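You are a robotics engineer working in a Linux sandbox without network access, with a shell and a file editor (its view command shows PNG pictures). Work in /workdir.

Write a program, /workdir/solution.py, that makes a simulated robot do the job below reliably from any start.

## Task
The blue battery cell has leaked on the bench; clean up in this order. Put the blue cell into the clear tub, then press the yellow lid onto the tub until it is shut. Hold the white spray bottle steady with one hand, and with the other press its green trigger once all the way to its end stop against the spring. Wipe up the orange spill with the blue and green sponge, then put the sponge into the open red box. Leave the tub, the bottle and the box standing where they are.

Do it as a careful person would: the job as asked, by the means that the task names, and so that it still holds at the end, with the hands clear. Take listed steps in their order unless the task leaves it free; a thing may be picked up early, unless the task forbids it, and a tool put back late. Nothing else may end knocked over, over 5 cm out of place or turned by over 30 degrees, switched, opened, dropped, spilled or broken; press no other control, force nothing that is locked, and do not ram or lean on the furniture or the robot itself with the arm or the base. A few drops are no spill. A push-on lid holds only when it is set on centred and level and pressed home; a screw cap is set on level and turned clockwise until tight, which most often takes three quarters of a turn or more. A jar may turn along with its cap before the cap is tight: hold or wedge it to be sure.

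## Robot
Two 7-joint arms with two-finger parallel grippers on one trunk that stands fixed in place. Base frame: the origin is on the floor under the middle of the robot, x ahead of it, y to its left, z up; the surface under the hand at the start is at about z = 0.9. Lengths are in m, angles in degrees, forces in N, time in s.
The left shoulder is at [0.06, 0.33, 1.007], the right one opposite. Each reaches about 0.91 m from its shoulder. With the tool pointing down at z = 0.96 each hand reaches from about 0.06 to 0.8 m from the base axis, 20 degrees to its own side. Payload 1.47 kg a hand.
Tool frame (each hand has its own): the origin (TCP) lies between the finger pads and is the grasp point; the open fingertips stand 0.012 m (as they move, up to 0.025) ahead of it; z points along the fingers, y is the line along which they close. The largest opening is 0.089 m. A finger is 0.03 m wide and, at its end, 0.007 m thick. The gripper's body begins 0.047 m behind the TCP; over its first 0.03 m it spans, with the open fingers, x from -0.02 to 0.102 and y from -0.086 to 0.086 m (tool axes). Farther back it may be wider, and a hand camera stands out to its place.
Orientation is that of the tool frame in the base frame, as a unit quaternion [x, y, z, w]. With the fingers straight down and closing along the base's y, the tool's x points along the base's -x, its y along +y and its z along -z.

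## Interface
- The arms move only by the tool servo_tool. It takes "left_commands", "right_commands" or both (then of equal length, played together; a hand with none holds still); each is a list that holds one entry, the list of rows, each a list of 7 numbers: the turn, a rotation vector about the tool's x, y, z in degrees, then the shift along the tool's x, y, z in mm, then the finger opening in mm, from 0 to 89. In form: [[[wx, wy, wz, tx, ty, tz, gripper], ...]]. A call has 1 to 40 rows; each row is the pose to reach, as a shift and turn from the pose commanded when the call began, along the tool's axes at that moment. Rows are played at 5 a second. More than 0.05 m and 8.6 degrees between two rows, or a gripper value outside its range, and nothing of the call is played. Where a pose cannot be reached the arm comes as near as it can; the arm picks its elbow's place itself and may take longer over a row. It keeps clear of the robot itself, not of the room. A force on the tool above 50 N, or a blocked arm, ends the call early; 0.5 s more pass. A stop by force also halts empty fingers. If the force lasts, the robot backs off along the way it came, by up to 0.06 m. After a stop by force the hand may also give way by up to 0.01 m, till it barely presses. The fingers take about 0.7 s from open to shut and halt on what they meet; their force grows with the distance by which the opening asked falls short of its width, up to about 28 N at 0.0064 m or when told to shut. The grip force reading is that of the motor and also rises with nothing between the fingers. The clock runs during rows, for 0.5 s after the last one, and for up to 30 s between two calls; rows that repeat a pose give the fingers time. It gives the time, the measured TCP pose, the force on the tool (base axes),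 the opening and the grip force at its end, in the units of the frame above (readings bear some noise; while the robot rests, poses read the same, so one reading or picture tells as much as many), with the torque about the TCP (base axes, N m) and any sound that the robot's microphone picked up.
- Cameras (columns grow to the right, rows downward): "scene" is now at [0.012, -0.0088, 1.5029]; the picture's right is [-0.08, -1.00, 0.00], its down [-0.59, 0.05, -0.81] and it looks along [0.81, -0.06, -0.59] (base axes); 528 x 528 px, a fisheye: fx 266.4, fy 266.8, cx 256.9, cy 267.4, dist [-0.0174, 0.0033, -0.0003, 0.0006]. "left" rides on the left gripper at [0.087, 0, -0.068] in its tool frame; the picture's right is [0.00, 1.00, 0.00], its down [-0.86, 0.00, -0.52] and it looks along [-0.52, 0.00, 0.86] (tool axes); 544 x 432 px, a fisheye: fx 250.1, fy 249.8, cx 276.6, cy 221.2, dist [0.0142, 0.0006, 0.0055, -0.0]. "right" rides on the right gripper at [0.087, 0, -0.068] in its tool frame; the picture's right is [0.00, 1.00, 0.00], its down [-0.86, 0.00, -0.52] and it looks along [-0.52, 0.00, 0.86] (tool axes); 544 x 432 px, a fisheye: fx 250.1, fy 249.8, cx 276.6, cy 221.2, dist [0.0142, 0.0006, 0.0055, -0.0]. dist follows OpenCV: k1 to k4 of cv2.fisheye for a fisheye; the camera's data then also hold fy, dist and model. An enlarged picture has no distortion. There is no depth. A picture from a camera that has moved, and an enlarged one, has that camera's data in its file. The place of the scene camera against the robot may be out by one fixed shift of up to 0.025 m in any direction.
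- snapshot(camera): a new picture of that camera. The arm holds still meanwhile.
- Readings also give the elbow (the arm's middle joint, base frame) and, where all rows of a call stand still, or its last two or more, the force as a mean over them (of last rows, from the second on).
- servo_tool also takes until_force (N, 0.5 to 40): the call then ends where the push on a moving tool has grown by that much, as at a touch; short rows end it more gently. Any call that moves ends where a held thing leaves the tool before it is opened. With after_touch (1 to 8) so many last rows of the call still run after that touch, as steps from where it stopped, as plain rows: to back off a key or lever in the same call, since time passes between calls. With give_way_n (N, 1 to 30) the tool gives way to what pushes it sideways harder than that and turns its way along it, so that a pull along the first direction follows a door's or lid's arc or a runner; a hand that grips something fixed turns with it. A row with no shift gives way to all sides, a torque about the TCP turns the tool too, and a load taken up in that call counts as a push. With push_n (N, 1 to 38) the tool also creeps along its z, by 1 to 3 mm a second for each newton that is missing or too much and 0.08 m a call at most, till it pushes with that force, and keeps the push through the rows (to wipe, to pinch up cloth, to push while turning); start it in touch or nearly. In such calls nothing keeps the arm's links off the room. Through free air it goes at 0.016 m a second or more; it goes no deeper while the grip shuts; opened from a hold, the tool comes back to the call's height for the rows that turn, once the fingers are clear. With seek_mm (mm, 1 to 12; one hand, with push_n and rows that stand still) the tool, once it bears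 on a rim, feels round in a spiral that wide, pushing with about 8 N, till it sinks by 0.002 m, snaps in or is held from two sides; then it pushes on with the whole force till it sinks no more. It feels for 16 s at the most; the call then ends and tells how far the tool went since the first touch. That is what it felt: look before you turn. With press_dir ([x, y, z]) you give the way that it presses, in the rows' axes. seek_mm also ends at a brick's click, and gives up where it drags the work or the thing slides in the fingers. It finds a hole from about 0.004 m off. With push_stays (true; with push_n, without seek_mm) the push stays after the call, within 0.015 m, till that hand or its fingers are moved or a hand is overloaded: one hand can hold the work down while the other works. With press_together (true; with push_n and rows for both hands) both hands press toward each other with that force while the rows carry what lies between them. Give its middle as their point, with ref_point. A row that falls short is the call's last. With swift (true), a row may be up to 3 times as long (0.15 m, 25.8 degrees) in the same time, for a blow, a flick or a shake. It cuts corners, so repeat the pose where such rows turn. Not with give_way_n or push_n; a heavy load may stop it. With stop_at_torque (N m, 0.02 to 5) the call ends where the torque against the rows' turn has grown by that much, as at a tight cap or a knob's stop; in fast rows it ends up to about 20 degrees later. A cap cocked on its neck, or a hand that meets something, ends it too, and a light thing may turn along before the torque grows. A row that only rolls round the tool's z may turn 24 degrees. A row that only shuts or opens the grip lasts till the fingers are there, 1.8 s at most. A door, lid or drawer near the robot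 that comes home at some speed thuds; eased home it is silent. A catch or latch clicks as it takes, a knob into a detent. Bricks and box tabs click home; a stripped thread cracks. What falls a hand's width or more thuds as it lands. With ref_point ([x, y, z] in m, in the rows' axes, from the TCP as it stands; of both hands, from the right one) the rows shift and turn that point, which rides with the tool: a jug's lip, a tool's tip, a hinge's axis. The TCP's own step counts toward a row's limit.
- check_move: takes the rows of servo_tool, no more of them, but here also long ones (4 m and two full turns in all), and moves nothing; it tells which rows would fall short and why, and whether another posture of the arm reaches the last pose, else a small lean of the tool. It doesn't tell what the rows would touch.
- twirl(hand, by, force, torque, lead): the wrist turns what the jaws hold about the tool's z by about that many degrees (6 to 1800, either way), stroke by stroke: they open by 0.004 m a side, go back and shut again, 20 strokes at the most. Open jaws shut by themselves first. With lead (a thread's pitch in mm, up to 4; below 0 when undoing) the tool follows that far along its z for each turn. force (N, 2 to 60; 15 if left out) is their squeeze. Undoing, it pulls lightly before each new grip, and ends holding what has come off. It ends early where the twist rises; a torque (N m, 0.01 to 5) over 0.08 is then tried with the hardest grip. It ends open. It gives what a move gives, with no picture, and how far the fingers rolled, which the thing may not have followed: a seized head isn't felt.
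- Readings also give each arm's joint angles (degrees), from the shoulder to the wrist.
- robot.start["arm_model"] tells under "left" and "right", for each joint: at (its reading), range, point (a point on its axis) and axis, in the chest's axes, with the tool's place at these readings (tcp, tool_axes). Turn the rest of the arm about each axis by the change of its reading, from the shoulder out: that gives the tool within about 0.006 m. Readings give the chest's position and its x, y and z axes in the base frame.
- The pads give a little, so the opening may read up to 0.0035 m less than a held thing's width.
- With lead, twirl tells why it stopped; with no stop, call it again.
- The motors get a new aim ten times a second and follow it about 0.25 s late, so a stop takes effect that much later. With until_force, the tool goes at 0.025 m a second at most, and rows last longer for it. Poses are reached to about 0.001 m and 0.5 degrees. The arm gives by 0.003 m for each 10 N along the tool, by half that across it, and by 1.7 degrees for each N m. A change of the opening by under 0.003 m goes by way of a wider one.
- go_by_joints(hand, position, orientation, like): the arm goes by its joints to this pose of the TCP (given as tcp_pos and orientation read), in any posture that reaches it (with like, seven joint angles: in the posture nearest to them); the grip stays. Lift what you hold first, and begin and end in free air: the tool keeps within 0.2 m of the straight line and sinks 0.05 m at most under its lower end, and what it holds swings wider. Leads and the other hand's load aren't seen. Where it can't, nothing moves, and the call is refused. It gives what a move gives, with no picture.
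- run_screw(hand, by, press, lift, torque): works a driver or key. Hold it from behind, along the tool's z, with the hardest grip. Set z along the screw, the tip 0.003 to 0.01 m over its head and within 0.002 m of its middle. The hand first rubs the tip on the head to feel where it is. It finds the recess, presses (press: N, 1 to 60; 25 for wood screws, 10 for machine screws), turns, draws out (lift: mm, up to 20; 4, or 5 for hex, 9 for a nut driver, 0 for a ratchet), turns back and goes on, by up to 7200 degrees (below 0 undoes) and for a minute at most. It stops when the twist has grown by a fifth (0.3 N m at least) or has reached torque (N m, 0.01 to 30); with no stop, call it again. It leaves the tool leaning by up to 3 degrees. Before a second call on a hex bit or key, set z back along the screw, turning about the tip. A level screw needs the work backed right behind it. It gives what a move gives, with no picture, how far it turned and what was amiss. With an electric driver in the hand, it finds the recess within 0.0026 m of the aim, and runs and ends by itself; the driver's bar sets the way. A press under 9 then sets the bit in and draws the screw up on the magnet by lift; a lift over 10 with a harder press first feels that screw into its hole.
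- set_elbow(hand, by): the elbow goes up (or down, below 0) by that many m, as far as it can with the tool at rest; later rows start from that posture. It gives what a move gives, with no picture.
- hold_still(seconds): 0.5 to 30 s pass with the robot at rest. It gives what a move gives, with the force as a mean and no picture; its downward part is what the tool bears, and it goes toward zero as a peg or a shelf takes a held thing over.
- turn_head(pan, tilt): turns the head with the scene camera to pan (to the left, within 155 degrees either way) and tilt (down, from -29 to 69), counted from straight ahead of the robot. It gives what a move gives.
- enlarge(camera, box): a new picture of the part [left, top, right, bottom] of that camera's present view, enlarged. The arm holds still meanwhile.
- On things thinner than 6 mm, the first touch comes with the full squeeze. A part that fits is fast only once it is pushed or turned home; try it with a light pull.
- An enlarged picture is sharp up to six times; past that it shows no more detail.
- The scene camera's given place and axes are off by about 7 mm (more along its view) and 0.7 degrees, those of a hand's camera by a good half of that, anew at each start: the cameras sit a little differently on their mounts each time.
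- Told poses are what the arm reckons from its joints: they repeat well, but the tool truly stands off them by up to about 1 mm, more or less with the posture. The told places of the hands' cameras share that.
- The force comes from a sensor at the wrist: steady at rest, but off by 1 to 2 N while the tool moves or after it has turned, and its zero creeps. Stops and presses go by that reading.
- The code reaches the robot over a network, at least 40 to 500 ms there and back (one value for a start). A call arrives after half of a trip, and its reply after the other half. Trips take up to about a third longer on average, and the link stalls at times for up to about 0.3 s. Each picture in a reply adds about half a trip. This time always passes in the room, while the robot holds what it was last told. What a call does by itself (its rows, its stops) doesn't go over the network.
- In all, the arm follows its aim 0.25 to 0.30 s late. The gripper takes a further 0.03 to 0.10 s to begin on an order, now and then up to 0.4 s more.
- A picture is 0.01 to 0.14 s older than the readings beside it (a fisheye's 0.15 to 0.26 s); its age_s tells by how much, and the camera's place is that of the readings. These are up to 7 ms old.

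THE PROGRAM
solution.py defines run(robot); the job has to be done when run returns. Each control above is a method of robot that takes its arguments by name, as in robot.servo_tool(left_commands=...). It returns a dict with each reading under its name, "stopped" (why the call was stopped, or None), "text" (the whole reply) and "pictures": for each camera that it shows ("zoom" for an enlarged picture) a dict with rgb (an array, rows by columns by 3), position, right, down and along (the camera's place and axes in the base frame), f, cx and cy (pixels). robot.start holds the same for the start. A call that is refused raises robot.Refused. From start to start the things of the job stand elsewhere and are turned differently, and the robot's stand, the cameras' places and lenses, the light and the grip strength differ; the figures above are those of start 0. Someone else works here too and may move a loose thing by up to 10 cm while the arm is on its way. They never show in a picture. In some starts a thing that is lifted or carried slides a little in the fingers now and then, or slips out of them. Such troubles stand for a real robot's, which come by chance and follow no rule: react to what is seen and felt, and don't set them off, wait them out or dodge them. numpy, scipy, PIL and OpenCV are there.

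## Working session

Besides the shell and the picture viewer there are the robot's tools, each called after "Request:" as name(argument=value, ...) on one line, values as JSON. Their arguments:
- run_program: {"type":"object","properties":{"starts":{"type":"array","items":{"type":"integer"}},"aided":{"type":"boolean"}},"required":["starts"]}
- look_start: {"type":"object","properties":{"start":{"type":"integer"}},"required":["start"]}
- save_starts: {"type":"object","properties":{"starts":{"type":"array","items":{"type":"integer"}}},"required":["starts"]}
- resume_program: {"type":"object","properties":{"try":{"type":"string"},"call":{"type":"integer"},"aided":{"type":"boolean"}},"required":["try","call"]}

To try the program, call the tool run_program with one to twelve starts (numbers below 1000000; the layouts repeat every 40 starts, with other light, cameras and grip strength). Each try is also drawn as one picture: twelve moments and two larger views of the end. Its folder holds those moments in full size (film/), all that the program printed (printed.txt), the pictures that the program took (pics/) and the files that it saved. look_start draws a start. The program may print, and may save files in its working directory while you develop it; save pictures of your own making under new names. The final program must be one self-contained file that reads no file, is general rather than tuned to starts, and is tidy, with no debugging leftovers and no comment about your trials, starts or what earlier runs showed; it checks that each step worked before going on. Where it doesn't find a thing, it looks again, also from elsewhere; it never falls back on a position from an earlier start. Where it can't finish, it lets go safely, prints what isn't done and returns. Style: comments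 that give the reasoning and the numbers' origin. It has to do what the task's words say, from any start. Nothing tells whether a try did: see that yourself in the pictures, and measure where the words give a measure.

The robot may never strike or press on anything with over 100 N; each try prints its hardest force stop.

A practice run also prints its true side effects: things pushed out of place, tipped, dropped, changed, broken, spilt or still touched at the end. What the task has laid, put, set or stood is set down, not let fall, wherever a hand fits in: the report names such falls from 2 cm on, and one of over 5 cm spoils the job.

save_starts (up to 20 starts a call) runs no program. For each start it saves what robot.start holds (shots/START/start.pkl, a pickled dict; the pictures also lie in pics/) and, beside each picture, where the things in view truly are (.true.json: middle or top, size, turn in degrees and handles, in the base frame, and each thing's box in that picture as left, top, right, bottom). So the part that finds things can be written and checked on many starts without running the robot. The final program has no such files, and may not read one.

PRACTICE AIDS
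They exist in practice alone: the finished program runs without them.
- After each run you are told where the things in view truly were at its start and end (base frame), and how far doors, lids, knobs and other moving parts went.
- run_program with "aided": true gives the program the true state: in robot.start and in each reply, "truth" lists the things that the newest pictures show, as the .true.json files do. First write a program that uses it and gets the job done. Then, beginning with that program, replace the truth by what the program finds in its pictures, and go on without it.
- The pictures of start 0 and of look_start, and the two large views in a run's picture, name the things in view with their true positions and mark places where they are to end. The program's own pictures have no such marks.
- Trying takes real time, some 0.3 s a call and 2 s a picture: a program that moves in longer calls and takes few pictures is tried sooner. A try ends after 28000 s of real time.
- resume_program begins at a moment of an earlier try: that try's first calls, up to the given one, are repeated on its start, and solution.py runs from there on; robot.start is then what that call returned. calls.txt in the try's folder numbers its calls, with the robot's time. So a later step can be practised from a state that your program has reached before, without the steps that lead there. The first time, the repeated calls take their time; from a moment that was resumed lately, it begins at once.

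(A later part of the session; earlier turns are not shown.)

Request:
run_program(starts=[31,0,21,29,11,12,14,15,16,18,19,22], aided=true)

```text
start 31: the program ran to its end; ended at 805 s after 365 calls; force stops 0; side effects: none; picture: runs/019_start31/film.png
truly, at the start (base frame, m): battery cell middle [0.522, -0.002, 0.932], turned 10.0 degrees; sample tub middle [0.759, 0.296, 0.941], turned -169.0 degrees; spray bottle middle [0.64, -0.256, 1.035], turned 47.0 degrees; spray bottle trigger middle [0.615, -0.283, 1.125], turned to -0.0 degrees (shut 0.0, open 20.0); cleaning sponge middle [0.828, -0.035, 0.916]; reject box middle [0.831, 0.117, 0.93], turned 50.0 degrees
truly, at the end (base frame, m): sample tub middle [0.735, 0.3, 0.941], turned -172.0 degrees; spray bottle middle [0.64, -0.253, 1.035], turned 50.0 degrees; spray bottle trigger middle [0.617, -0.281, 1.125], turned to -0.0 degrees (shut 0.0, open 20.0); cleaning sponge middle [0.817, 0.107, 0.936]; reject box middle [0.833, 0.114, 0.93], turned 51.0 degrees
truly, parts that move: spray bottle trigger turns from 0 (shut) to 20 (open) degrees: -0 at the start, -0 to -0 on the way, -0 at the end; reject box lid turns from 0 (shut) to 105 (open) degrees: 105 at the start, 105 to 105 on the way, 105 at the end; contact arm turns from 0 (shut) to 108 (open) degrees: 108 at the start, 108 to 108 on the way, 108 at the end; mode dial turns from -55 (shut) to 55 (open) degrees: -0 at the start, -0 to -0 on the way, -0 at the end; start button slides from 0 (shut) to 4 (open) mm: -0 at the start, -0 to -0 on the way, -0 at the end; analyser power switch turns from 9 (shut) to -9 (open) degrees: 9 at the start, 9 to 9 on the way, 9 at the end; upper bench drawer slides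 from 0 (shut) to 290 (open) mm: 0 at the start, 0 to 0 on the way, 0 at the end; lower bench drawer slides from 0 (shut) to 290 (open) mm: 0 at the start, 0 to 0 on the way, 0 at the end
While trying to wipe up the spill: the fingertips did not meet the sponge
While trying to wipe up the spill: the fingertips did not meet the sponge
All done.

start 0: the program ran to its end; ended at 1402 s after 703 calls; force stops 0; side effects: none; picture: runs/019_start0/film.png
truly, at the start (base frame, m): battery cell middle [0.779, 0.027, 0.932], turned -69.0 degrees; sample tub middle [0.669, -0.295, 0.941], turned 65.0 degrees; spray bottle middle [0.821, 0.27, 1.035], turned -99.0 degrees; spray bottle trigger middle [0.827, 0.307, 1.125], turned to -0.0 degrees (shut 0.0, open 20.0); cleaning sponge middle [0.704, 0.212, 0.916]; reject box middle [0.345, 0.112, 0.93], turned -113.0 degrees; reject box lid middle [0.409, 0.084, 1.015], turned to 105.0 degrees (shut 0.0, open 105.0); contact arm middle [0.524, 0.25, 1.075], turned to 108.0 degrees (shut 0.0, open 108.0); battery cell middle [0.411, -0.193, 0.94], turned 167.0 degrees; battery cell middle [0.411, -0.214, 0.94], turned 157.0 degrees; battery cell middle [0.429, -0.183, 0.94], turned -57.0 degrees; battery cell middle [0.429, -0.203, 0.94], turned -74.0 degrees; battery cell middle [0.411, -0.234, 0.94], turned 94.0 degrees; battery cell middle [0.429, -0.224, 0.94], turned 43.0 degrees; battery cell middle [0.411, -0.255, 0.94], turned 157.0 degrees; battery cell middle [0.429, -0.244, 0.94], turned 47.0 degrees
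truly, at the end (base frame, m): sample tub middle [0.676, -0.301, 0.941], turned 69.0 degrees; spray bottle middle [0.827, 0.267, 1.035], turned -102.0 degrees; cleaning sponge middle [0.734, 0.068, 0.916]; reject box middle [0.345, 0.112, 0.93], turned -113.0 degrees; emergency stop middle [0.345, -0.47, 0.99], slid to 0.0 (shut 0.0, open 0.008); cell analyser plug middle [0.264, 0.44, 0.96], turned 90.0 degrees; station selector middle [0.35, -0.57, 0.971], turned to 45.0 degrees (shut -45.0, open 45.0); main switch middle [0.35, -0.665, 0.971], turned to 45.0 degrees (shut -45.0, open 45.0); lift down button middle [0.423, -0.535, 0.965], slid to -0.0 (shut 0.0, open 0.004)
truly, parts that move: spray bottle trigger turns from 0 (shut) to 20 (open) degrees: -0 at the start, -0 to 20 on the way, -0 at the end; reject box lid turns from 0 (shut) to 105 (open) degrees: 105 at the start, 105 to 105 on the way, 105 at the end; contact arm turns from 0 (shut) to 108 (open) degrees: 108 at the start, 101.2 to 108 on the way, 102.8 at the end; emergency stop slides from 0 (shut) to 8 (open) mm: 0 at the start, 0 to 0 on the way, 0 at the end; mode dial turns from -55 (shut) to 55 (open) degrees: -0 at the start, -0 to -0 on the way, -0 at the end; start button slides from 0 (shut) to 4 (open) mm: -0 at the start, -0 to -0 on the way, -0 at the end; analyser power switch turns from 9 (shut) to -9 (open) degrees: 9 at the start, 9 to 9 on the way, 9 at the end; sprung contact pin slides from 0 (shut) to 3 (open) mm: -0 at the start, -0 to -0 on the way, -0 at the end
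While trying to wipe up the spill: stopped in row 2 (left hand): the arm was blocked (forearm on something outside); the commanded pose is now the measured one
While trying to wipe up the spill: stopped in row 2 (left hand): the arm was blocked (forearm on something outside); the commanded pose is now the measured one
While trying to wipe up the spill: stopped in row 2 (left hand): the arm was blocked (forearm on something outside); the commanded pose is now the measured one
While trying to wipe up the spill: stopped in row 2 (left hand): the arm was blocked (forearm on something outside); the commanded pose is now the measured one
While trying to wipe up the spill: stopped in row 2 (left hand): the arm was blocked (forearm on something outside); the commanded pose is now the measured one
While trying to wipe up the spill: stopped in row 2 (left hand): the arm was blocked (forearm on something outside); the commanded pose is now the measured one
While trying to wipe up the spill: stopped in row 2 (left hand): the arm was blocked (forearm on something outside); the commanded pose is now the measured one
While trying to wipe up the spill: stopped in row 2 (left hand): the arm was blocked (forearm on something outside); the commanded pose is now the measured one
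While trying to wipe up the spill: stopped in row 2 (left hand): the arm was blocked (forearm on something outside); the commanded pose is now the measured one
While trying to wipe up the spill: the sponge is not in the fingers
Not done: wipe up the spill; put the sponge into the box

start 21: the program ran to its end; ended at 1076 s after 593 calls; force stops 0; side effects: pad was laid on the spill, not wiped over it; picture: runs/019_start21/film.png
truly, at the start (base frame, m): battery cell middle [0.637, -0.054, 0.932], turned 98.0 degrees; sample tub middle [0.815, -0.433, 0.941], turned 54.0 degrees; spray bottle middle [0.733, 0.191, 1.035], turned 178.0 degrees; spray bottle trigger middle [0.77, 0.189, 1.125], turned to -0.0 degrees (shut 0.0, open 20.0); cleaning sponge middle [0.599, 0.1, 0.916]; reject box middle [0.294, 0.036, 0.93], turned -29.0 degrees; reject box lid middle [0.328, 0.097, 1.015], turned to 105.0 degrees (shut 0.0, open 105.0); contact arm middle [0.474, 0.2, 1.075], turned to 108.0 degrees (shut 0.0, open 108.0); battery cell middle [0.361, -0.243, 0.94], turned 167.0 degrees; battery cell middle [0.361, -0.264, 0.94], turned 157.0 degrees; battery cell middle [0.379, -0.233, 0.94], turned -57.0 degrees; battery cell middle [0.379, -0.253, 0.94], turned -74.0 degrees; battery cell middle [0.361, -0.284, 0.94], turned 94.0 degrees; battery cell middle [0.379, -0.274, 0.94], turned 43.0 degrees; battery cell middle [0.361, -0.305, 0.94], turned 157.0 degrees; battery cell middle [0.379, -0.294, 0.94], turned 47.0 degrees
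truly, at the end (base frame, m): battery cell middle [0.828, -0.432, 0.936], turned 23.0 degrees; sample tub middle [0.817, -0.441, 0.941], turned 55.0 degrees; spray bottle middle [0.733, 0.191, 1.035], turned 178.0 degrees; cleaning sponge middle [0.599, 0.1, 0.916]; reject box middle [0.294, 0.036, 0.93], turned -29.0 degrees; emergency stop middle [0.295, -0.52, 0.99], slid to 0.0 (shut 0.0, open 0.008); cell analyser plug middle [0.214, 0.39, 0.96], turned 90.0 degrees; station selector middle [0.3, -0.62, 0.971], turned to 45.0 degrees (shut -45.0, open 45.0); lift down button middle [0.373, -0.585, 0.965], slid to -0.0 (shut 0.0, open 0.004); main switch middle [0.3, -0.715, 0.971], turned to 45.0 degrees (shut -45.0, open 45.0); lift up button middle [0.373, -0.655, 0.965], slid to -0.0 (shut 0.0, open 0.004); battery cell middle [0.361, -0.386, 0.94], turned 59.0 degrees; battery cell middle [0.361, -0.366, 0.94], turned -51.0 degrees
truly, parts that move: spray bottle trigger turns from 0 (shut) to 20 (open) degrees: -0 at the start, -0 to -0 on the way, -0 at the end; reject box lid turns from 0 (shut) to 105 (open) degrees: 105 at the start, 105 to 105 on the way, 105 at the end; contact arm turns from 0 (shut) to 108 (open) degrees: 108 at the start, 108 to 108 on the way, 108 at the end; emergency stop slides from 0 (shut) to 8 (open) mm: 0 at the start, 0 to 0 on the way, 0 at the end; sprung contact pin slides from 0 (shut) to 3 (open) mm: -0 at the start, -0 to -0 on the way, -0 at the end; analyser power switch turns from 9 (shut) to -9 (open) degrees: 9 at the start, 9 to 9 on the way, 9 at the end; mode dial turns from -55 (shut) to 55 (open) degrees: -0 at the start, -0 to -0 on the way, -0 at the end; start button slides from 0 (shut) to 4 (open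) mm: -0 at the start, -0 to -0 on the way, -0 at the end
While trying to shut the tub: the lid is not in the fingers
While trying to shut the tub: the lid is not on the tub
While trying to shut the tub: the fingertips did not meet the lid
While trying to shut the tub: the fingertips did not meet the lid
While trying to shut the tub: the fingertips did not meet the lid
While trying to shut the tub: there is no way to drag the lid
While trying to shut the tub: there is no way to drag the lid
While trying to shut the tub: there is no way to drag the lid
While trying to shut the tub: there is no way to drag the lid
While trying to shut the tub: there is no way to drag the lid
Not done: shut the tub; spray once; wipe up the spill; put the sponge into the box

start 29: the program ran to its end; ended at 864 s after 377 calls; force stops 0; side effects: none; picture: runs/019_start29/film.png
truly, at the start (base frame, m): battery cell middle [0.429, 0.06, 0.932], turned 157.0 degrees; sample tub middle [0.546, 0.322, 0.941], turned 6.0 degrees; spray bottle middle [0.454, -0.232, 1.035], turned 90.0 degrees; spray bottle trigger middle [0.454, -0.268, 1.125], turned to -0.0 degrees (shut 0.0, open 20.0); cleaning sponge middle [0.584, -0.234, 0.916]; reject box middle [0.669, 0.077, 0.93], turned 123.0 degrees; reject box lid middle [0.61, 0.039, 1.015], turned to 105.0 degrees (shut 0.0, open 105.0); tub lid middle [0.42, 0.3, 0.905], turned -90.0 degrees; contact arm middle [0.776, -0.15, 1.075], turned to 108.0 degrees (shut 0.0, open 108.0)
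truly, at the end (base frame, m): sample tub middle [0.571, 0.329, 0.941], turned 9.0 degrees; spray bottle middle [0.454, -0.23, 1.035], turned 91.0 degrees; spray bottle trigger middle [0.455, -0.266, 1.125], turned to -0.0 degrees (shut 0.0, open 20.0); cleaning sponge middle [0.674, 0.111, 0.951]; reject box middle [0.666, 0.082, 0.93], turned 123.0 degrees
truly, parts that move: spray bottle trigger turns from 0 (shut) to 20 (open) degrees: -0 at the start, -0 to 20 on the way, -0 at the end; reject box lid turns from 0 (shut) to 105 (open) degrees: 105 at the start, 105 to 105 on the way, 105 at the end; contact arm turns from 0 (shut) to 108 (open) degrees: 108 at the start, 108 to 108 on the way, 108 at the end; sprung contact pin slides from 0 (shut) to 3 (open) mm: -0 at the start, -0 to -0 on the way, -0 at the end; mode dial turns from -55 (shut) to 55 (open) degrees: -0 at the start, -0 to -0 on the way, -0 at the end; start button slides from 0 (shut) to 4 (open) mm: -0 at the start, -0 to -0 on the way, -0 at the end; analyser power switch turns from 9 (shut) to -9 (open) degrees: 9 at the start, 9 to 9 on the way, 9 at the end; upper bench drawer slides from 0 (shut) to 290 (open) mm: 0 at the start, 0 to 0 on the way, 0 at the end
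While trying to put the sponge into the box: the sponge is not in the box
While trying to put the sponge into the box: there is no way to drag the sponge
All done.

start 11: the program did not end by itself; ended at 76 s after 46 calls; force stops 0; side effects: pad was laid on the spill, not wiped over it; picture: runs/019_start11/film.png
truly, at the start (base frame, m): battery cell middle [0.526, 0.086, 0.932], turned 13.0 degrees; sample tub middle [0.729, 0.196, 0.941], turned -172.0 degrees; spray bottle middle [0.476, -0.338, 1.035], turned -22.0 degrees; spray bottle trigger middle [0.442, -0.325, 1.125], turned to -0.0 degrees (shut 0.0, open 20.0); cleaning sponge middle [0.63, 0.075, 0.916]; reject box middle [0.906, -0.022, 0.93], turned -88.0 degrees; tub lid middle [0.47, 0.25, 0.905], turned -90.0 degrees
truly, at the end (base frame, m): battery cell middle [0.526, 0.086, 0.932], turned 13.0 degrees; sample tub middle [0.729, 0.196, 0.941], turned -172.0 degrees; spray bottle middle [0.476, -0.338, 1.035], turned -22.0 degrees; spray bottle trigger middle [0.442, -0.325, 1.125], turned to -0.0 degrees (shut 0.0, open 20.0); cleaning sponge middle [0.63, 0.075, 0.916]; reject box middle [0.906, -0.022, 0.93], turned -88.0 degrees; sprung contact pin middle [0.815, -0.2, 1.075], slid to -0.0 (shut 0.0, open 0.003); contact arm middle [0.826, -0.2, 1.075], turned to 108.0 degrees (shut 0.0, open 108.0); mode dial middle [0.76, -0.285, 0.962], turned to -0.0 degrees (shut -55.0, open 55.0); start button middle [0.75, -0.353, 0.955], slid to -0.0 (shut 0.0, open 0.004); cell analyser middle [0.785, -0.27, 0.961], turned -90.0 degrees; analyser power switch middle [0.802, -0.353, 0.956], turned to 9.0 degrees (shut 9.0, open -9.0); tub lid middle [0.47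, 0.25, 0.905], turned -90.0 degrees; reject box lid middle [0.976, -0.02, 1.015], turned to 105.0 degrees (shut 0.0, open 105.0); battery cell middle [0.903, 0.366, 0.94], turned -72.0 degrees; battery cell middle [0.903, 0.386, 0.94], turned 108.0 degrees
truly, parts that move: spray bottle trigger turns from 0 (shut) to 20 (open) degrees: -0 at the start, -0 to -0 on the way, -0 at the end; sprung contact pin slides from 0 (shut) to 3 (open) mm: -0 at the start, -0 to -0 on the way, -0 at the end; contact arm turns from 0 (shut) to 108 (open) degrees: 108 at the start, 108 to 108 on the way, 108 at the end; mode dial turns from -55 (shut) to 55 (open) degrees: -0 at the start, -0 to -0 on the way, -0 at the end; start button slides from 0 (shut) to 4 (open) mm: -0 at the start, -0 to -0 on the way, -0 at the end; analyser power switch turns from 9 (shut) to -9 (open) degrees: 9 at the start, 9 to 9 on the way, 9 at the end; reject box lid turns from 0 (shut) to 105 (open) degrees: 105 at the start, 105 to 105 on the way, 105 at the end

start 12: the program ran to its end; ended at 642 s after 309 calls; force stops 0; side effects: pad was dropped, not set down; cleaning sponge was let fall 10 cm into its place; picture: runs/019_start12/film.png
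truly, at the start (base frame, m): battery cell middle [0.655, -0.031, 0.932], turned -129.0 degrees; sample tub middle [0.563, 0.439, 0.941], turned 130.0 degrees; spray bottle middle [0.394, -0.125, 1.035], turned -70.0 degrees; spray bottle trigger middle [0.382, -0.09, 1.125], turned to -0.0 degrees (shut 0.0, open 20.0); cleaning sponge middle [0.644, 0.054, 0.916]; reject box middle [0.832, -0.073, 0.93], turned 163.0 degrees; bench scale tare button middle [0.644, -0.545, 0.919], slid to -0.0 (shut 0.0, open 0.002); tub lid middle [0.47, 0.25, 0.905], turned -90.0 degrees; bench scale middle [0.73, -0.49, 0.909], turned -90.0 degrees; start button middle [0.75, -0.353, 0.955], slid to -0.0 (shut 0.0, open 0.004)
truly, at the end (base frame, m): sample tub middle [0.552, 0.469, 0.941], turned 120.0 degrees; spray bottle middle [0.395, -0.124, 1.035], turned -69.0 degrees; spray bottle trigger middle [0.382, -0.09, 1.125], turned to -0.0 degrees (shut 0.0, open 20.0); cleaning sponge middle [0.834, -0.084, 0.92]; reject box middle [0.827, -0.075, 0.93], turned 166.0 degrees
truly, parts that move: spray bottle trigger turns from 0 (shut) to 20 (open) degrees: -0 at the start, -0 to 20 on the way, -0 at the end; bench scale tare button slides from 0 (shut) to 2 (open) mm: -0 at the start, -0 to -0 on the way, -0 at the end; start button slides from 0 (shut) to 4 (open) mm: -0 at the start, -0 to -0 on the way, -0 at the end; sprung contact pin slides from 0 (shut) to 3 (open) mm: -0 at the start, -0 to -0 on the way, -0 at the end; contact arm turns from 0 (shut) to 108 (open) degrees: 108 at the start, 108 to 108 on the way, 108 at the end; reject box lid turns from 0 (shut) to 105 (open) degrees: 105 at the start, 105 to 105 on the way, 105 at the end; mode dial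 turns from -55 (shut) to 55 (open) degrees: -0 at the start, -0 to -0 on the way, -0 at the end; analyser power switch turns from 9 (shut) to -9 (open) degrees: 9 at the start, 9 to 9 on the way, 9 at the end
While trying to spray once: stopped in row 3 (right hand): the force on the tool changed by as much as was asked; the commanded pose now lies on the row's line, as far along as the tool got
All done.

start 14: the program ran to its end; ended at 1854 s after 1015 calls; force stops 0; side effects: sample tub tipped; stray cell on the floor; sample tub was pushed out of place; sample tub/cap is still touched; sample tub was dropped, not set down; pad was laid on the spill, not wiped over it; picture: runs/019_start14/film.png
truly, at the start (base frame, m): battery cell middle [0.617, 0.179, 0.932], turned -66.0 degrees; sample tub middle [0.548, 0.417, 0.941], turned -123.0 degrees; spray bottle middle [0.493, -0.35, 1.035], turned -28.0 degrees; spray bottle trigger middle [0.46, -0.333, 1.125], turned to -0.0 degrees (shut 0.0, open 20.0); cleaning sponge middle [0.636, -0.241, 0.916]; reject box middle [0.789, -0.005, 0.93], turned -178.0 degrees; tub lid middle [0.47, 0.25, 0.905], turned -90.0 degrees
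truly, at the end (base frame, m): battery cell middle [0.691, 0.71, 0.009], turned -102.0 degrees; sample tub middle [0.455, 0.633, 0.046], turned -89.0 degrees; spray bottle middle [0.493, -0.35, 1.035], turned -28.0 degrees; spray bottle trigger middle [0.46, -0.333, 1.125], turned to -0.0 degrees (shut 0.0, open 20.0); cleaning sponge middle [0.636, -0.241, 0.916]; reject box middle [0.789, -0.005, 0.93], turned -178.0 degrees; tub lid middle [0.779, 0.744, 1.037], turned -64.0 degrees; air valve middle [0.752, 0.75, 0.954], turned to 0.0 degrees (shut 90.0, open 0.0); lift up button middle [0.927, 0.655, 0.965], slid to -0.0 (shut 0.0, open 0.004); main switch middle [1.0, 0.715, 0.971], turned to 45.0 degrees (shut -45.0, open 45.0); station selector middle [1.0, 0.62, 0.971], turned to 45.0 degrees (shut -45.0, open 45.0); emergency stop middle [1.005, 0.52, 0.99], slid to 0.0 (shut 0.0, open 0.008); battery cell middle [0.903, 0.387, 0.94], turned 108.0 degrees; upper bench drawer middle [0.495, 0.55, 0.745], slid to 0.0 (shut 0.0, open 0.29); battery cell middle [0.903, 0.366, 0.94], turned -72.0 degrees; battery cell middle [0.903, 0.345, 0.94], turned -32.0 degrees
truly, parts that move: spray bottle trigger turns from 0 (shut) to 20 (open) degrees: -0 at the start, -0 to -0 on the way, -0 at the end; sprung contact pin slides from 0 (shut) to 3 (open) mm: -0 at the start, -0 to -0 on the way, -0 at the end; contact arm turns from 0 (shut) to 108 (open) degrees: 108 at the start, 108 to 108 on the way, 108 at the end; mode dial turns from -55 (shut) to 55 (open) degrees: -0 at the start, -0 to -0 on the way, -0 at the end; start button slides from 0 (shut) to 4 (open) mm: -0 at the start, -0 to -0 on the way, -0 at the end; analyser power switch turns from 9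 (shut) to -9 (open) degrees: 9 at the start, 9 to 9 on the way, 9 at the end; reject box lid turns from 0 (shut) to 105 (open) degrees: 105 at the start, 105 to 105 on the way, 105 at the end; bench scale tare button slides from 0 (shut) to 2 (open) mm: -0 at the start, -0 to -0 on the way, -0 at the end
While trying to put the cell into the tub: the cell is not where it was
While trying to put the cell into the tub: the tub is not where it was
While trying to put the cell into the tub: the tub is not where it was
While trying to put the cell into the tub: the tub is not where it was
While trying to put the cell into the tub: the tub is not where it was
While trying to put the cell into the tub: the tub is not where it was
While trying to put the cell into the tub: the tub is not where it was
While trying to put the cell into the tub: the tub is not where it was
While trying to shut the tub: the lid met no rim
While trying to shut the tub: the lid met no rim
While trying to shut the tub: the lid met no rim
While trying to shut the tub: the lid met no rim
While trying to shut the tub: the lid met no rim
While trying to shut the tub: the lid met no rim
While trying to shut the tub: the lid met no rim
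While trying to shut the tub: the lid met no rim
While trying to shut the tub: the lid met no rim
While trying to shut the tub: the lid met no rim
While trying to take the hands clear: the left hand finds no way to a free spot
While trying to take the hands clear: the left hand finds no way to a free spot
While trying to take the hands clear: the left hand finds no way to a free spot
While trying to take the hands clear: the left hand finds no way to a free spot
While trying to take the hands clear: the left hand finds no way to a free spot
While trying to take the hands clear: the left hand finds no way to a free spot
While trying to take the hands clear: the left hand finds no way to a free spot
While trying to take the hands clear: the left hand finds no way to a free spot
While trying to take the hands clear: the left hand finds no way to a free spot
While trying to take the hands clear: the left hand finds no way to a free spot
Not done: shut the tub; spray once; wipe up the spill; put the sponge into the box

start 15: the program ran to its end; ended at 1213 s after 760 calls; force stops 0; side effects: pad was laid on the spill, not wiped over it; picture: runs/019_start15/film.png
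truly, at the start (base frame, m): battery cell middle [0.488, -0.018, 0.932], turned -39.0 degrees; sample tub middle [0.681, 0.201, 0.941], turned -112.0 degrees; spray bottle middle [0.586, -0.376, 1.035], turned -101.0 degrees; spray bottle trigger middle [0.594, -0.34, 1.125], turned to -0.0 degrees (shut 0.0, open 20.0); cleaning sponge middle [0.608, 0.058, 0.916]; reject box middle [0.782, -0.052, 0.93], turned 2.0 degrees; tub lid middle [0.47, 0.2, 0.905], turned -90.0 degrees
truly, at the end (base frame, m): battery cell middle [0.488, -0.018, 0.932], turned -39.0 degrees; sample tub middle [0.681, 0.201, 0.941], turned -112.0 degrees; spray bottle middle [0.586, -0.376, 1.035], turned -101.0 degrees; spray bottle trigger middle [0.594, -0.34, 1.125], turned to -0.0 degrees (shut 0.0, open 20.0); cleaning sponge middle [0.608, 0.058, 0.916]; reject box middle [0.782, -0.052, 0.93], turned 2.0 degrees
truly, parts that move: spray bottle trigger turns from 0 (shut) to 20 (open) degrees: -0 at the start, -0 to -0 on the way, -0 at the end; contact arm turns from 0 (shut) to 108 (open) degrees: 108 at the start, 108 to 108 on the way, 108 at the end; mode dial turns from -55 (shut) to 55 (open) degrees: -0 at the start, -0 to -0 on the way, -0 at the end; reject box lid turns from 0 (shut) to 105 (open) degrees: 105 at the start, 105 to 105 on the way, 105 at the end; start button slides from 0 (shut) to 4 (open) mm: -0 at the start, -0 to -0 on the way, -0 at the end; analyser power switch turns from 9 (shut) to -9 (open) degrees: 9 at the start, 9 to 9 on the way, 9 at the end; bench scale tare button slides from 0 (shut) to 2 (open) mm: -0 at the start, -0 to -0 on the way, -0 at the end; sprung contact pin slides from 0 (shut) to 3 (open) mm: -0 at the start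, -0 to -0 on the way, -0 at the end
While trying to put the cell into the tub: the tub is not where it was
While trying to put the cell into the tub: the tub is not where it was
While trying to put the cell into the tub: the tub is not where it was
While trying to put the cell into the tub: the tub is not where it was
While trying to put the cell into the tub: the tub is not where it was
While trying to put the cell into the tub: the tub is not where it was
While trying to put the cell into the tub: the tub is not where it was
While trying to put the cell into the tub: the tub is not where it was
While trying to put the cell into the tub: the tub is not where it was
While trying to put the cell into the tub: the tub is not where it was
Not done: put the cell into the tub; shut the tub; spray once; wipe up the spill; put the sponge into the box

start 16: the program ran to its end; ended at 811 s after 419 calls; force stops 0; side effects: none; picture: runs/019_start16/film.png
truly, at the start (base frame, m): battery cell middle [0.445, 0.104, 0.932], turned -138.0 degrees; sample tub middle [0.579, 0.361, 0.941], turned 116.0 degrees; spray bottle middle [0.383, -0.348, 1.035], turned 165.0 degrees; spray bottle trigger middle [0.418, -0.358, 1.125], turned to -0.0 degrees (shut 0.0, open 20.0); cleaning sponge middle [0.578, -0.221, 0.916]; reject box middle [0.615, 0.098, 0.93], turned 171.0 degrees; tub lid middle [0.42, 0.25, 0.905], turned -90.0 degrees; reject box lid middle [0.604, 0.029, 1.015], turned to 105.0 degrees (shut 0.0, open 105.0)
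truly, at the end (base frame, m): sample tub middle [0.588, 0.331, 0.941], turned 118.0 degrees; spray bottle middle [0.382, -0.348, 1.035], turned 166.0 degrees; spray bottle trigger middle [0.417, -0.357, 1.125], turned to -0.0 degrees (shut 0.0, open 20.0); cleaning sponge middle [0.612, 0.11, 0.951]; reject box middle [0.615, 0.098, 0.93], turned 171.0 degrees
truly, parts that move: spray bottle trigger turns from 0 (shut) to 20 (open) degrees: -0 at the start, -0 to 20 on the way, -0 at the end; reject box lid turns from 0 (shut) to 105 (open) degrees: 105 at the start, 105 to 105 on the way, 105 at the end; sprung contact pin slides from 0 (shut) to 3 (open) mm: -0 at the start, -0 to -0 on the way, -0 at the end; contact arm turns from 0 (shut) to 108 (open) degrees: 108 at the start, 108 to 108 on the way, 108 at the end; mode dial turns from -55 (shut) to 55 (open) degrees: -0 at the start, -0 to -0 on the way, -0 at the end; start button slides from 0 (shut) to 4 (open) mm: -0 at the start, -0 to -0 on the way, -0 at the end; analyser power switch turns from 9 (shut) to -9 (open) degrees: 9 at the start, 9 to 9 on the way, 9 at the end; upper bench drawer slides from 0 (shut) to 290 (open) mm: 0 at the start, 0 to 0 on the way, 0 at the end
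While trying to look over the bench: not found: bottle
While trying to look over the bench: not found: bottle
All done.

start 18: the program ran to its end; ended at 1280 s after 668 calls; force stops 0; side effects: sample tub tipped; sample tub was pushed out of place; pad was laid on the spill, not wiped over it; picture: runs/019_start18/film.png
truly, at the start (base frame, m): battery cell middle [0.541, 0.127, 0.932], turned 76.0 degrees; sample tub middle [0.614, 0.512, 0.941], turned -6.0 degrees; spray bottle middle [0.6, -0.222, 1.035], turned 75.0 degrees; spray bottle trigger middle [0.591, -0.257, 1.125], turned to -0.0 degrees (shut 0.0, open 20.0); cleaning sponge middle [0.649, 0.165, 0.916]; reject box middle [0.937, 0.127, 0.93], turned -141.0 degrees; tub lid middle [0.47, 0.3, 0.905], turned -90.0 degrees
truly, at the end (base frame, m): battery cell middle [0.748, 0.718, 0.909], turned -47.0 degrees; sample tub middle [0.589, 0.715, 0.946], turned -42.0 degrees; spray bottle middle [0.6, -0.222, 1.035], turned 75.0 degrees; spray bottle trigger middle [0.591, -0.257, 1.125], turned to -0.0 degrees (shut 0.0, open 20.0); cleaning sponge middle [0.649, 0.165, 0.916]; reject box middle [0.937, 0.127, 0.93], turned -141.0 degrees
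truly, parts that move: spray bottle trigger turns from 0 (shut) to 20 (open) degrees: -0 at the start, -0 to -0 on the way, -0 at the end; lift down button slides from 0 (shut) to 4 (open) mm: -0 at the start, -0 to -0 on the way, -0 at the end; sprung contact pin slides from 0 (shut) to 3 (open) mm: -0 at the start, -0 to -0 on the way, -0 at the end; contact arm turns from 0 (shut) to 108 (open) degrees: 108 at the start, 108 to 108 on the way, 108 at the end; mode dial turns from -55 (shut) to 55 (open) degrees: -0 at the start, -0 to -0 on the way, -0 at the end; start button slides from 0 (shut) to 4 (open) mm: -0 at the start, -0 to -0 on the way, -0 at the end; analyser power switch turns from 9 (shut) to -9 (open) degrees: 9 at the start, 9 to 9 on the way, 9 at the end; upper bench drawer slides from 0 (shut) to 290 (open) mm: 0 at the start, 0 to 0 on the way, 0 at the end
While trying to put the cell into the tub: the cell is not where it was
While trying to put the cell into the tub: the cell is not where it was
While trying to put the cell into the tub: the tub is not where it was
While trying to put the cell into the tub: the tub is not where it was
While trying to put the cell into the tub: the tub is not where it was
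While trying to put the cell into the tub: the tub is not where it was
While trying to put the cell into the tub: the tub is not where it was
While trying to put the cell into the tub: there is no way to take the cell
While trying to put the cell into the tub: there is no way to take the cell
While trying to put the cell into the tub: there is no way to take the cell
Not done: put the cell into the tub; shut the tub; spray once; wipe up the spill; put the sponge into the box

start 19: the program ran to its end; ended at 761 s after 441 calls; force stops 0; side effects: sample tub was pushed out of place; sample tub was dropped, not set down; pad was laid on the spill, not wiped over it; picture: runs/019_start19/film.png
truly, at the start (base frame, m): battery cell middle [0.406, -0.032, 0.932], turned 92.0 degrees; sample tub middle [0.685, 0.425, 0.941], turned -109.0 degrees; spray bottle middle [0.604, -0.258, 1.035], turned 64.0 degrees; spray bottle trigger middle [0.588, -0.291, 1.125], turned to -0.0 degrees (shut 0.0, open 20.0); cleaning sponge middle [0.776, -0.043, 0.916]; reject box middle [0.695, 0.185, 0.93], turned -82.0 degrees; tub lid middle [0.47, 0.25, 0.905], turned -90.0 degrees; reject box lid middle [0.765, 0.194, 1.015], turned to 105.0 degrees (shut 0.0, open 105.0)
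truly, at the end (base frame, m): battery cell middle [0.879, 0.708, 0.909], turned -4.0 degrees; sample tub middle [0.649, 0.639, 0.941], turned 171.0 degrees; spray bottle middle [0.604, -0.258, 1.035], turned 64.0 degrees; spray bottle trigger middle [0.588, -0.291, 1.125], turned to -0.0 degrees (shut 0.0, open 20.0); cleaning sponge middle [0.776, -0.043, 0.916]; reject box middle [0.695, 0.185, 0.93], turned -82.0 degrees
truly, parts that move: spray bottle trigger turns from 0 (shut) to 20 (open) degrees: -0 at the start, -0 to -0 on the way, -0 at the end; reject box lid turns from 0 (shut) to 105 (open) degrees: 105 at the start, 105 to 105 on the way, 105 at the end; contact arm turns from 0 (shut) to 108 (open) degrees: 108 at the start, 108 to 108 on the way, 108 at the end; mode dial turns from -55 (shut) to 55 (open) degrees: -0 at the start, -0 to -0 on the way, -0 at the end; start button slides from 0 (shut) to 4 (open) mm: -0 at the start, -0 to -0 on the way, -0 at the end; air valve turns from 90 (shut) to 0 (open) degrees: 0 at the start, 0 to 0 on the way, -0 at the end; analyser power switch turns from 9 (shut) to -9 (open) degrees: 9 at the start, 9 to 9 on the way, 9 at the end; lift down button slides from 0 (shut) to 4 (open) mm: -0 at the start, -0 to -0 on the way, -0 at the end
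While trying to put the cell into the tub: the cell is not where it was
While trying to put the cell into the tub: the tub is not where it was
While trying to put the cell into the tub: the tub is not where it was
While trying to put the cell into the tub: stopped in row 2 (left hand): the force on the tool changed by as much as was asked; the commanded pose now lies on the row's line, as far along as the tool got
While trying to put the cell into the tub: the left hand finds no way to the cell
While trying to put the cell into the tub: there is no way to take the cell
While trying to put the cell into the tub: there is no way to take the cell
While trying to put the cell into the tub: there is no way to take the cell
While trying to put the cell into the tub: there is no way to take the cell
While trying to put the cell into the tub: there is no way to take the cell
Not done: put the cell into the tub; shut the tub; spray once; wipe up the spill; put the sponge into the box

start 22: the program ran to its end; ended at 517 s after 303 calls; force stops 0; side effects: sample tub was pushed out of place; pad was laid on the spill, not wiped over it; picture: runs/019_start22/film.png
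truly, at the start (base frame, m): battery cell middle [0.638, 0.06, 0.932], turned 117.0 degrees; sample tub middle [0.633, 0.436, 0.941], turned 4.0 degrees; spray bottle middle [0.508, -0.19, 1.035], turned -31.0 degrees; spray bottle trigger middle [0.476, -0.171, 1.125], turned to -0.0 degrees (shut 0.0, open 20.0); cleaning sponge middle [0.643, -0.203, 0.916]; reject box middle [0.826, 0.061, 0.93], turned 2.0 degrees; tub lid middle [0.47, 0.25, 0.905], turned -90.0 degrees
truly, at the end (base frame, m): battery cell middle [0.674, 0.503, 0.913], turned 10.0 degrees; sample tub middle [0.679, 0.507, 0.941], turned 9.0 degrees; spray bottle middle [0.508, -0.19, 1.035], turned -31.0 degrees; spray bottle trigger middle [0.476, -0.171, 1.125], turned to -0.0 degrees (shut 0.0, open 20.0); cleaning sponge middle [0.643, -0.203, 0.916]; reject box middle [0.826, 0.061, 0.93], turned 2.0 degrees
truly, parts that move: spray bottle trigger turns from 0 (shut) to 20 (open) degrees: -0 at the start, -0 to -0 on the way, -0 at the end; reject box lid turns from 0 (shut) to 105 (open) degrees: 105 at the start, 105 to 105 on the way, 105 at the end; sprung contact pin slides from 0 (shut) to 3 (open) mm: -0 at the start, -0 to -0 on the way, -0 at the end; contact arm turns from 0 (shut) to 108 (open) degrees: 108 at the start, 108 to 108 on the way, 108 at the end; mode dial turns from -55 (shut) to 55 (open) degrees: -0 at the start, -0 to -0 on the way, -0 at the end; start button slides from 0 (shut) to 4 (open) mm: -0 at the start, -0 to -0 on the way, -0 at the end; analyser power switch turns from 9 (shut) to -9 (open) degrees: 9 at the start, 9 to 9 on the way, 9 at the end; upper bench drawer slides from 0 (shut) to 290 (open) mm: 0 at the start, 0 to 0 on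 the way, 0 at the end
While trying to put the cell into the tub: stopped in row 2 (left hand): the force on the tool changed by as much as was asked; the commanded pose now lies on the row's line, as far along as the tool got
While trying to put the cell into the tub: there is no way to take the cell
While trying to put the cell into the tub: there is no way to take the cell
While trying to put the cell into the tub: there is no way to take the cell
While trying to put the cell into the tub: there is no way to take the cell
While trying to put the cell into the tub: there is no way to take the cell
While trying to put the cell into the tub: there is no way to take the cell
While trying to put the cell into the tub: there is no way to take the cell
While trying to put the cell into the tub: there is no way to take the cell
While trying to put the cell into the tub: there is no way to take the cell
Not done: put the cell into the tub; shut the tub; spray once; wipe up the spill; put the sponge into the box
```

```bash
cd /workdir
for s in 22 19; do echo "=== $s"; sed -n '/== tub_the_cell/,$p' runs/019_start$s/log.txt | cut -c1-175 | awk '{print} /TROUBLE/{exit}' | tail -42; done
```

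```text
=== 22
   find tub [14] 0.02 True q 0.66
65 servo l 125.1 [0.6327, 0.4382, 1.0564] F [-0.1, 0.6, -0.7] w 0.018 28.0  
66 servo l 129.1 [0.6334, 0.4383, 0.9777] F [-0.1, -0.2, -0.3] w 0.018 28.0  
      moved battery cell [0.633, 0.438, 1.02] -> [0.634, 0.438, 0.942] tilt 0 yaw 147.0 
67 servo l 130.6 [0.6332, 0.4383, 0.9723] F [0.3, -0.1, 0.4] w 0.018 27.6  stopped in row 4 (left hand): the force on the tool changed by as much as was asked; the commanded p
      moved battery cell [0.634, 0.438, 0.942] -> [0.634, 0.438, 0.936] tilt 0 yaw 147.0 
68 servo l 131.9 [0.6331, 0.4383, 0.9723] F [0.0, 0.0, 0.2] w 0.052 0.1  
   note cell [0.6337 0.4378 0.9468] 30 up [-0. -0.  1.] err [-0. -0. 11.] 30
69 servo l 136.0 [0.6319, 0.4383, 1.0557] F [0.1, 0.1, -0.2] w 0.0876 0.0  
      moved battery cell [0.634, 0.438, 0.936] -> [0.624, 0.484, 0.913] tilt 90 yaw 7.0 
      moved sample tub [0.633, 0.436, 0.941] -> [0.633, 0.489, 0.941] tilt 0 yaw 6.0 
71 snapshot {'camera': 'left'} 15
   spot cell 15 False q 0.00
72 servo l 138.9 [0.6233, 0.432, 1.0857] F [-0.1, -0.1, -0.4] w 0.0876 0.3  
74 snapshot {'camera': 'left'} 16
   spot cell 16 False q 0.00
75 servo l 145.1 [0.5651, 0.4208, 1.0667] F [-1.2, -0.7, -0.9] w 0.0876 0.1  
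77 snapshot {'camera': 'left'} 17
   spot cell 17 False q 0.00
   note cell [0.6218 0.4983 0.909 ] 93 up [-1.  0.  0.] err [-2. 14. -4.] 86
   find cell [16, 17] 0.125 True q 0.48
78 servo l 150.6 [0.5306, 0.5276, 1.0104] F [-0.3, -0.2, -1.0] w 0.0876 0.1  
80 snapshot {'camera': 'left'} 18
   note cell [0.6252 0.4842 0.909 ] 97 up [-1.  0.  0.] err [ 1.  0. -4.] 90
   spot cell 18 True q 0.94
81 servo l 154.9 [0.5307, 0.5275, 1.0104] F [-0.2, -0.3, -1.2] w 0.0596 0.0  
82 servo l 156.1 [0.5291, 0.5273, 1.0699] F [-0.2, -0.1, -1.4] w 0.0596 0.0  
83 servo l 159.0 [0.6203, 0.5188, 1.0017] F [-0.8, 1.4, 2.4] w 0.06 1.0  
      moved battery cell [0.624, 0.484, 0.913] -> [0.632, 0.489, 0.913] tilt 90 yaw 7.0 
      moved sample tub [0.633, 0.489, 0.941] -> [0.636, 0.493, 0.941] tilt 0 yaw 7.0 
84 go_by l 160.2 [0.6206, 0.5187, 1.0015] F [-1.1, 1.9, 2.8] w 0.06 1.1 1.0 
86 snapshot {'camera': 'left'} 19
   note cell [0.6319 0.4894 0.909 ] 98 up [-1.  0.  0.] err [-0.  0. -4.] 91
   spot cell 19 True q 0.94
87 servo l 162.6 [0.6278, 0.5196, 0.9812] F [-0.9, 0.9, 4.2] w 0.0628 2.1  
      moved battery cell [0.632, 0.489, 0.913] -> [0.658, 0.498, 0.913] tilt 90 yaw 6.0 
      moved sample tub [0.636, 0.493, 0.941] -> [0.666, 0.503, 0.941] tilt 0 yaw 5.0 
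88 servo l 164.9 [0.6289, 0.5146, 0.9494] F [-0.1, 0.2, 1.2] w 0.06 0.1  stopped in row 2 (left hand): the force on the tool changed by as much as was asked; the commanded pos
      moved battery cell [0.658, 0.498, 0.913] -> [0.675, 0.503, 0.913] tilt 90 yaw 10.0 
      moved sample tub [0.666, 0.503, 0.941] -> [0.68, 0.507, 0.941] tilt 0 yaw 9.0 
move:541 < pick:1559 < tub_the_cell:1622 < persist:2313 
TROUBLE While trying to put the cell into the tub: stopped in row 2 (left hand): the force on the tool changed by as much as was asked; the commanded pose now lies on the row'
=== 19
      moved battery cell [0.406, -0.031, 1.003] -> [0.537, 0.244, 1.169] tilt 3 yaw 124.0 
63 servo l 127.4 [0.6859, 0.4279, 1.0556] F [0.0, 0.1, -0.5] w 0.0184 28.0  
      moved battery cell [0.537, 0.244, 1.169] -> [0.685, 0.427, 1.03] tilt 0 yaw 152.0 
65 snapshot {'camera': 'left'} 14
   note tub [0.686  0.4269 0.9   ] 0 up [0. 0. 1.] err [1. 2. 0.] 0
   find tub [14] 0.02 True q 0.62
66 servo l 130.2 [0.6858, 0.4276, 1.0554] F [0.0, 0.0, -0.5] w 0.0184 28.3  
67 servo l 134.2 [0.6856, 0.4269, 0.9769] F [0.0, 0.2, -0.4] w 0.0184 27.9  
      moved battery cell [0.685, 0.427, 1.03] -> [0.685, 0.426, 0.951] tilt 0 yaw 151.0 
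68 servo l 136.5 [0.6854, 0.4276, 0.9624] F [-0.2, -0.1, 0.2] w 0.0184 28.0  stopped in row 8 (left hand): the force on the tool changed by as much as was asked; the commanded
      moved battery cell [0.685, 0.426, 0.951] -> [0.685, 0.427, 0.936] tilt 0 yaw 151.0 
69 servo l 137.8 [0.6854, 0.4275, 0.9624] F [-0.2, -0.2, -0.1] w 0.0439 0.0  
   note cell [0.6857 0.4273 0.937 ] 60 up [-0. -0.  1.] err [1. 1. 1.] 60
70 servo l 142.4 [0.6855, 0.4268, 1.0553] F [0.2, -0.2, -0.5] w 0.0629 0.0  
      moved battery cell [0.685, 0.426, 0.936] -> [0.685, 0.427, 1.023] tilt 1 yaw 152.0 
      moved sample tub [0.685, 0.425, 0.941] -> [0.685, 0.426, 1.028] tilt 1 yaw -108.0 
72 snapshot {'camera': 'left'} 15
   spot cell 15 False q 0.00
73 servo l 145.6 [0.6755, 0.4211, 1.0747] F [0.0, 0.2, -0.9] w 0.0629 0.1  
      moved battery cell [0.685, 0.427, 1.023] -> [0.675, 0.421, 1.043] tilt 1 yaw 137.0 
      moved sample tub [0.685, 0.426, 1.028] -> [0.675, 0.42, 1.047] tilt 1 yaw -124.0 
75 snapshot {'camera': 'left'} 16
   spot cell 16 False q 0.00
76 servo l 152.4 [0.6776, 0.3552, 1.0553] F [-0.2, -0.1, -0.5] w 0.0629 0.1  
      moved battery cell [0.675, 0.421, 1.043] -> [0.679, 0.351, 1.017] tilt 59 yaw -133.0 
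      moved sample tub [0.675, 0.42, 1.047] -> [0.681, 0.367, 1.031] tilt 28 yaw -28.0 
77 go_by l 153.5 [0.6778, 0.3551, 1.0555] F [0.1, 0.2, -0.4] w 0.0632 0.0 1.0 
79 snapshot {'camera': 'left'} 17
   spot cell 17 False q 0.00
   find cell [16, 17] 0.125 False q 0.00
80 servo l 156.4 [0.6767, 0.3548, 1.0559] F [-0.3, 0.0, -0.5] w 0.0632 0.0  
82 snapshot {'camera': 'left'} 18
   spot cell 18 False q 0.00
   note cell [0.7216 0.3203 0.9325] 0 up [0. 0. 1.] err [ 44. -31. -86.] 133
   find cell [17, 18] 0.125 True q 0.55
83 servo l 161.1 [0.6776, 0.2621, 1.05] F [-0.3, 0.4, -0.8] w 0.0632 0.0  
      moved battery cell [0.678, 0.351, 1.018] -> [0.677, 0.258, 1.012] tilt 59 yaw -164.0 
      moved sample tub [0.681, 0.367, 1.031] -> [0.687, 0.27, 1.026] tilt 28 yaw -58.0 
85 snapshot {'camera': 'left'} 19
   spot cell 19 False q 0.00
inspect:1251 < tub_the_cell:1627 < persist:2313 
TROUBLE While trying to put the cell into the tub: the cell is not where it was
```

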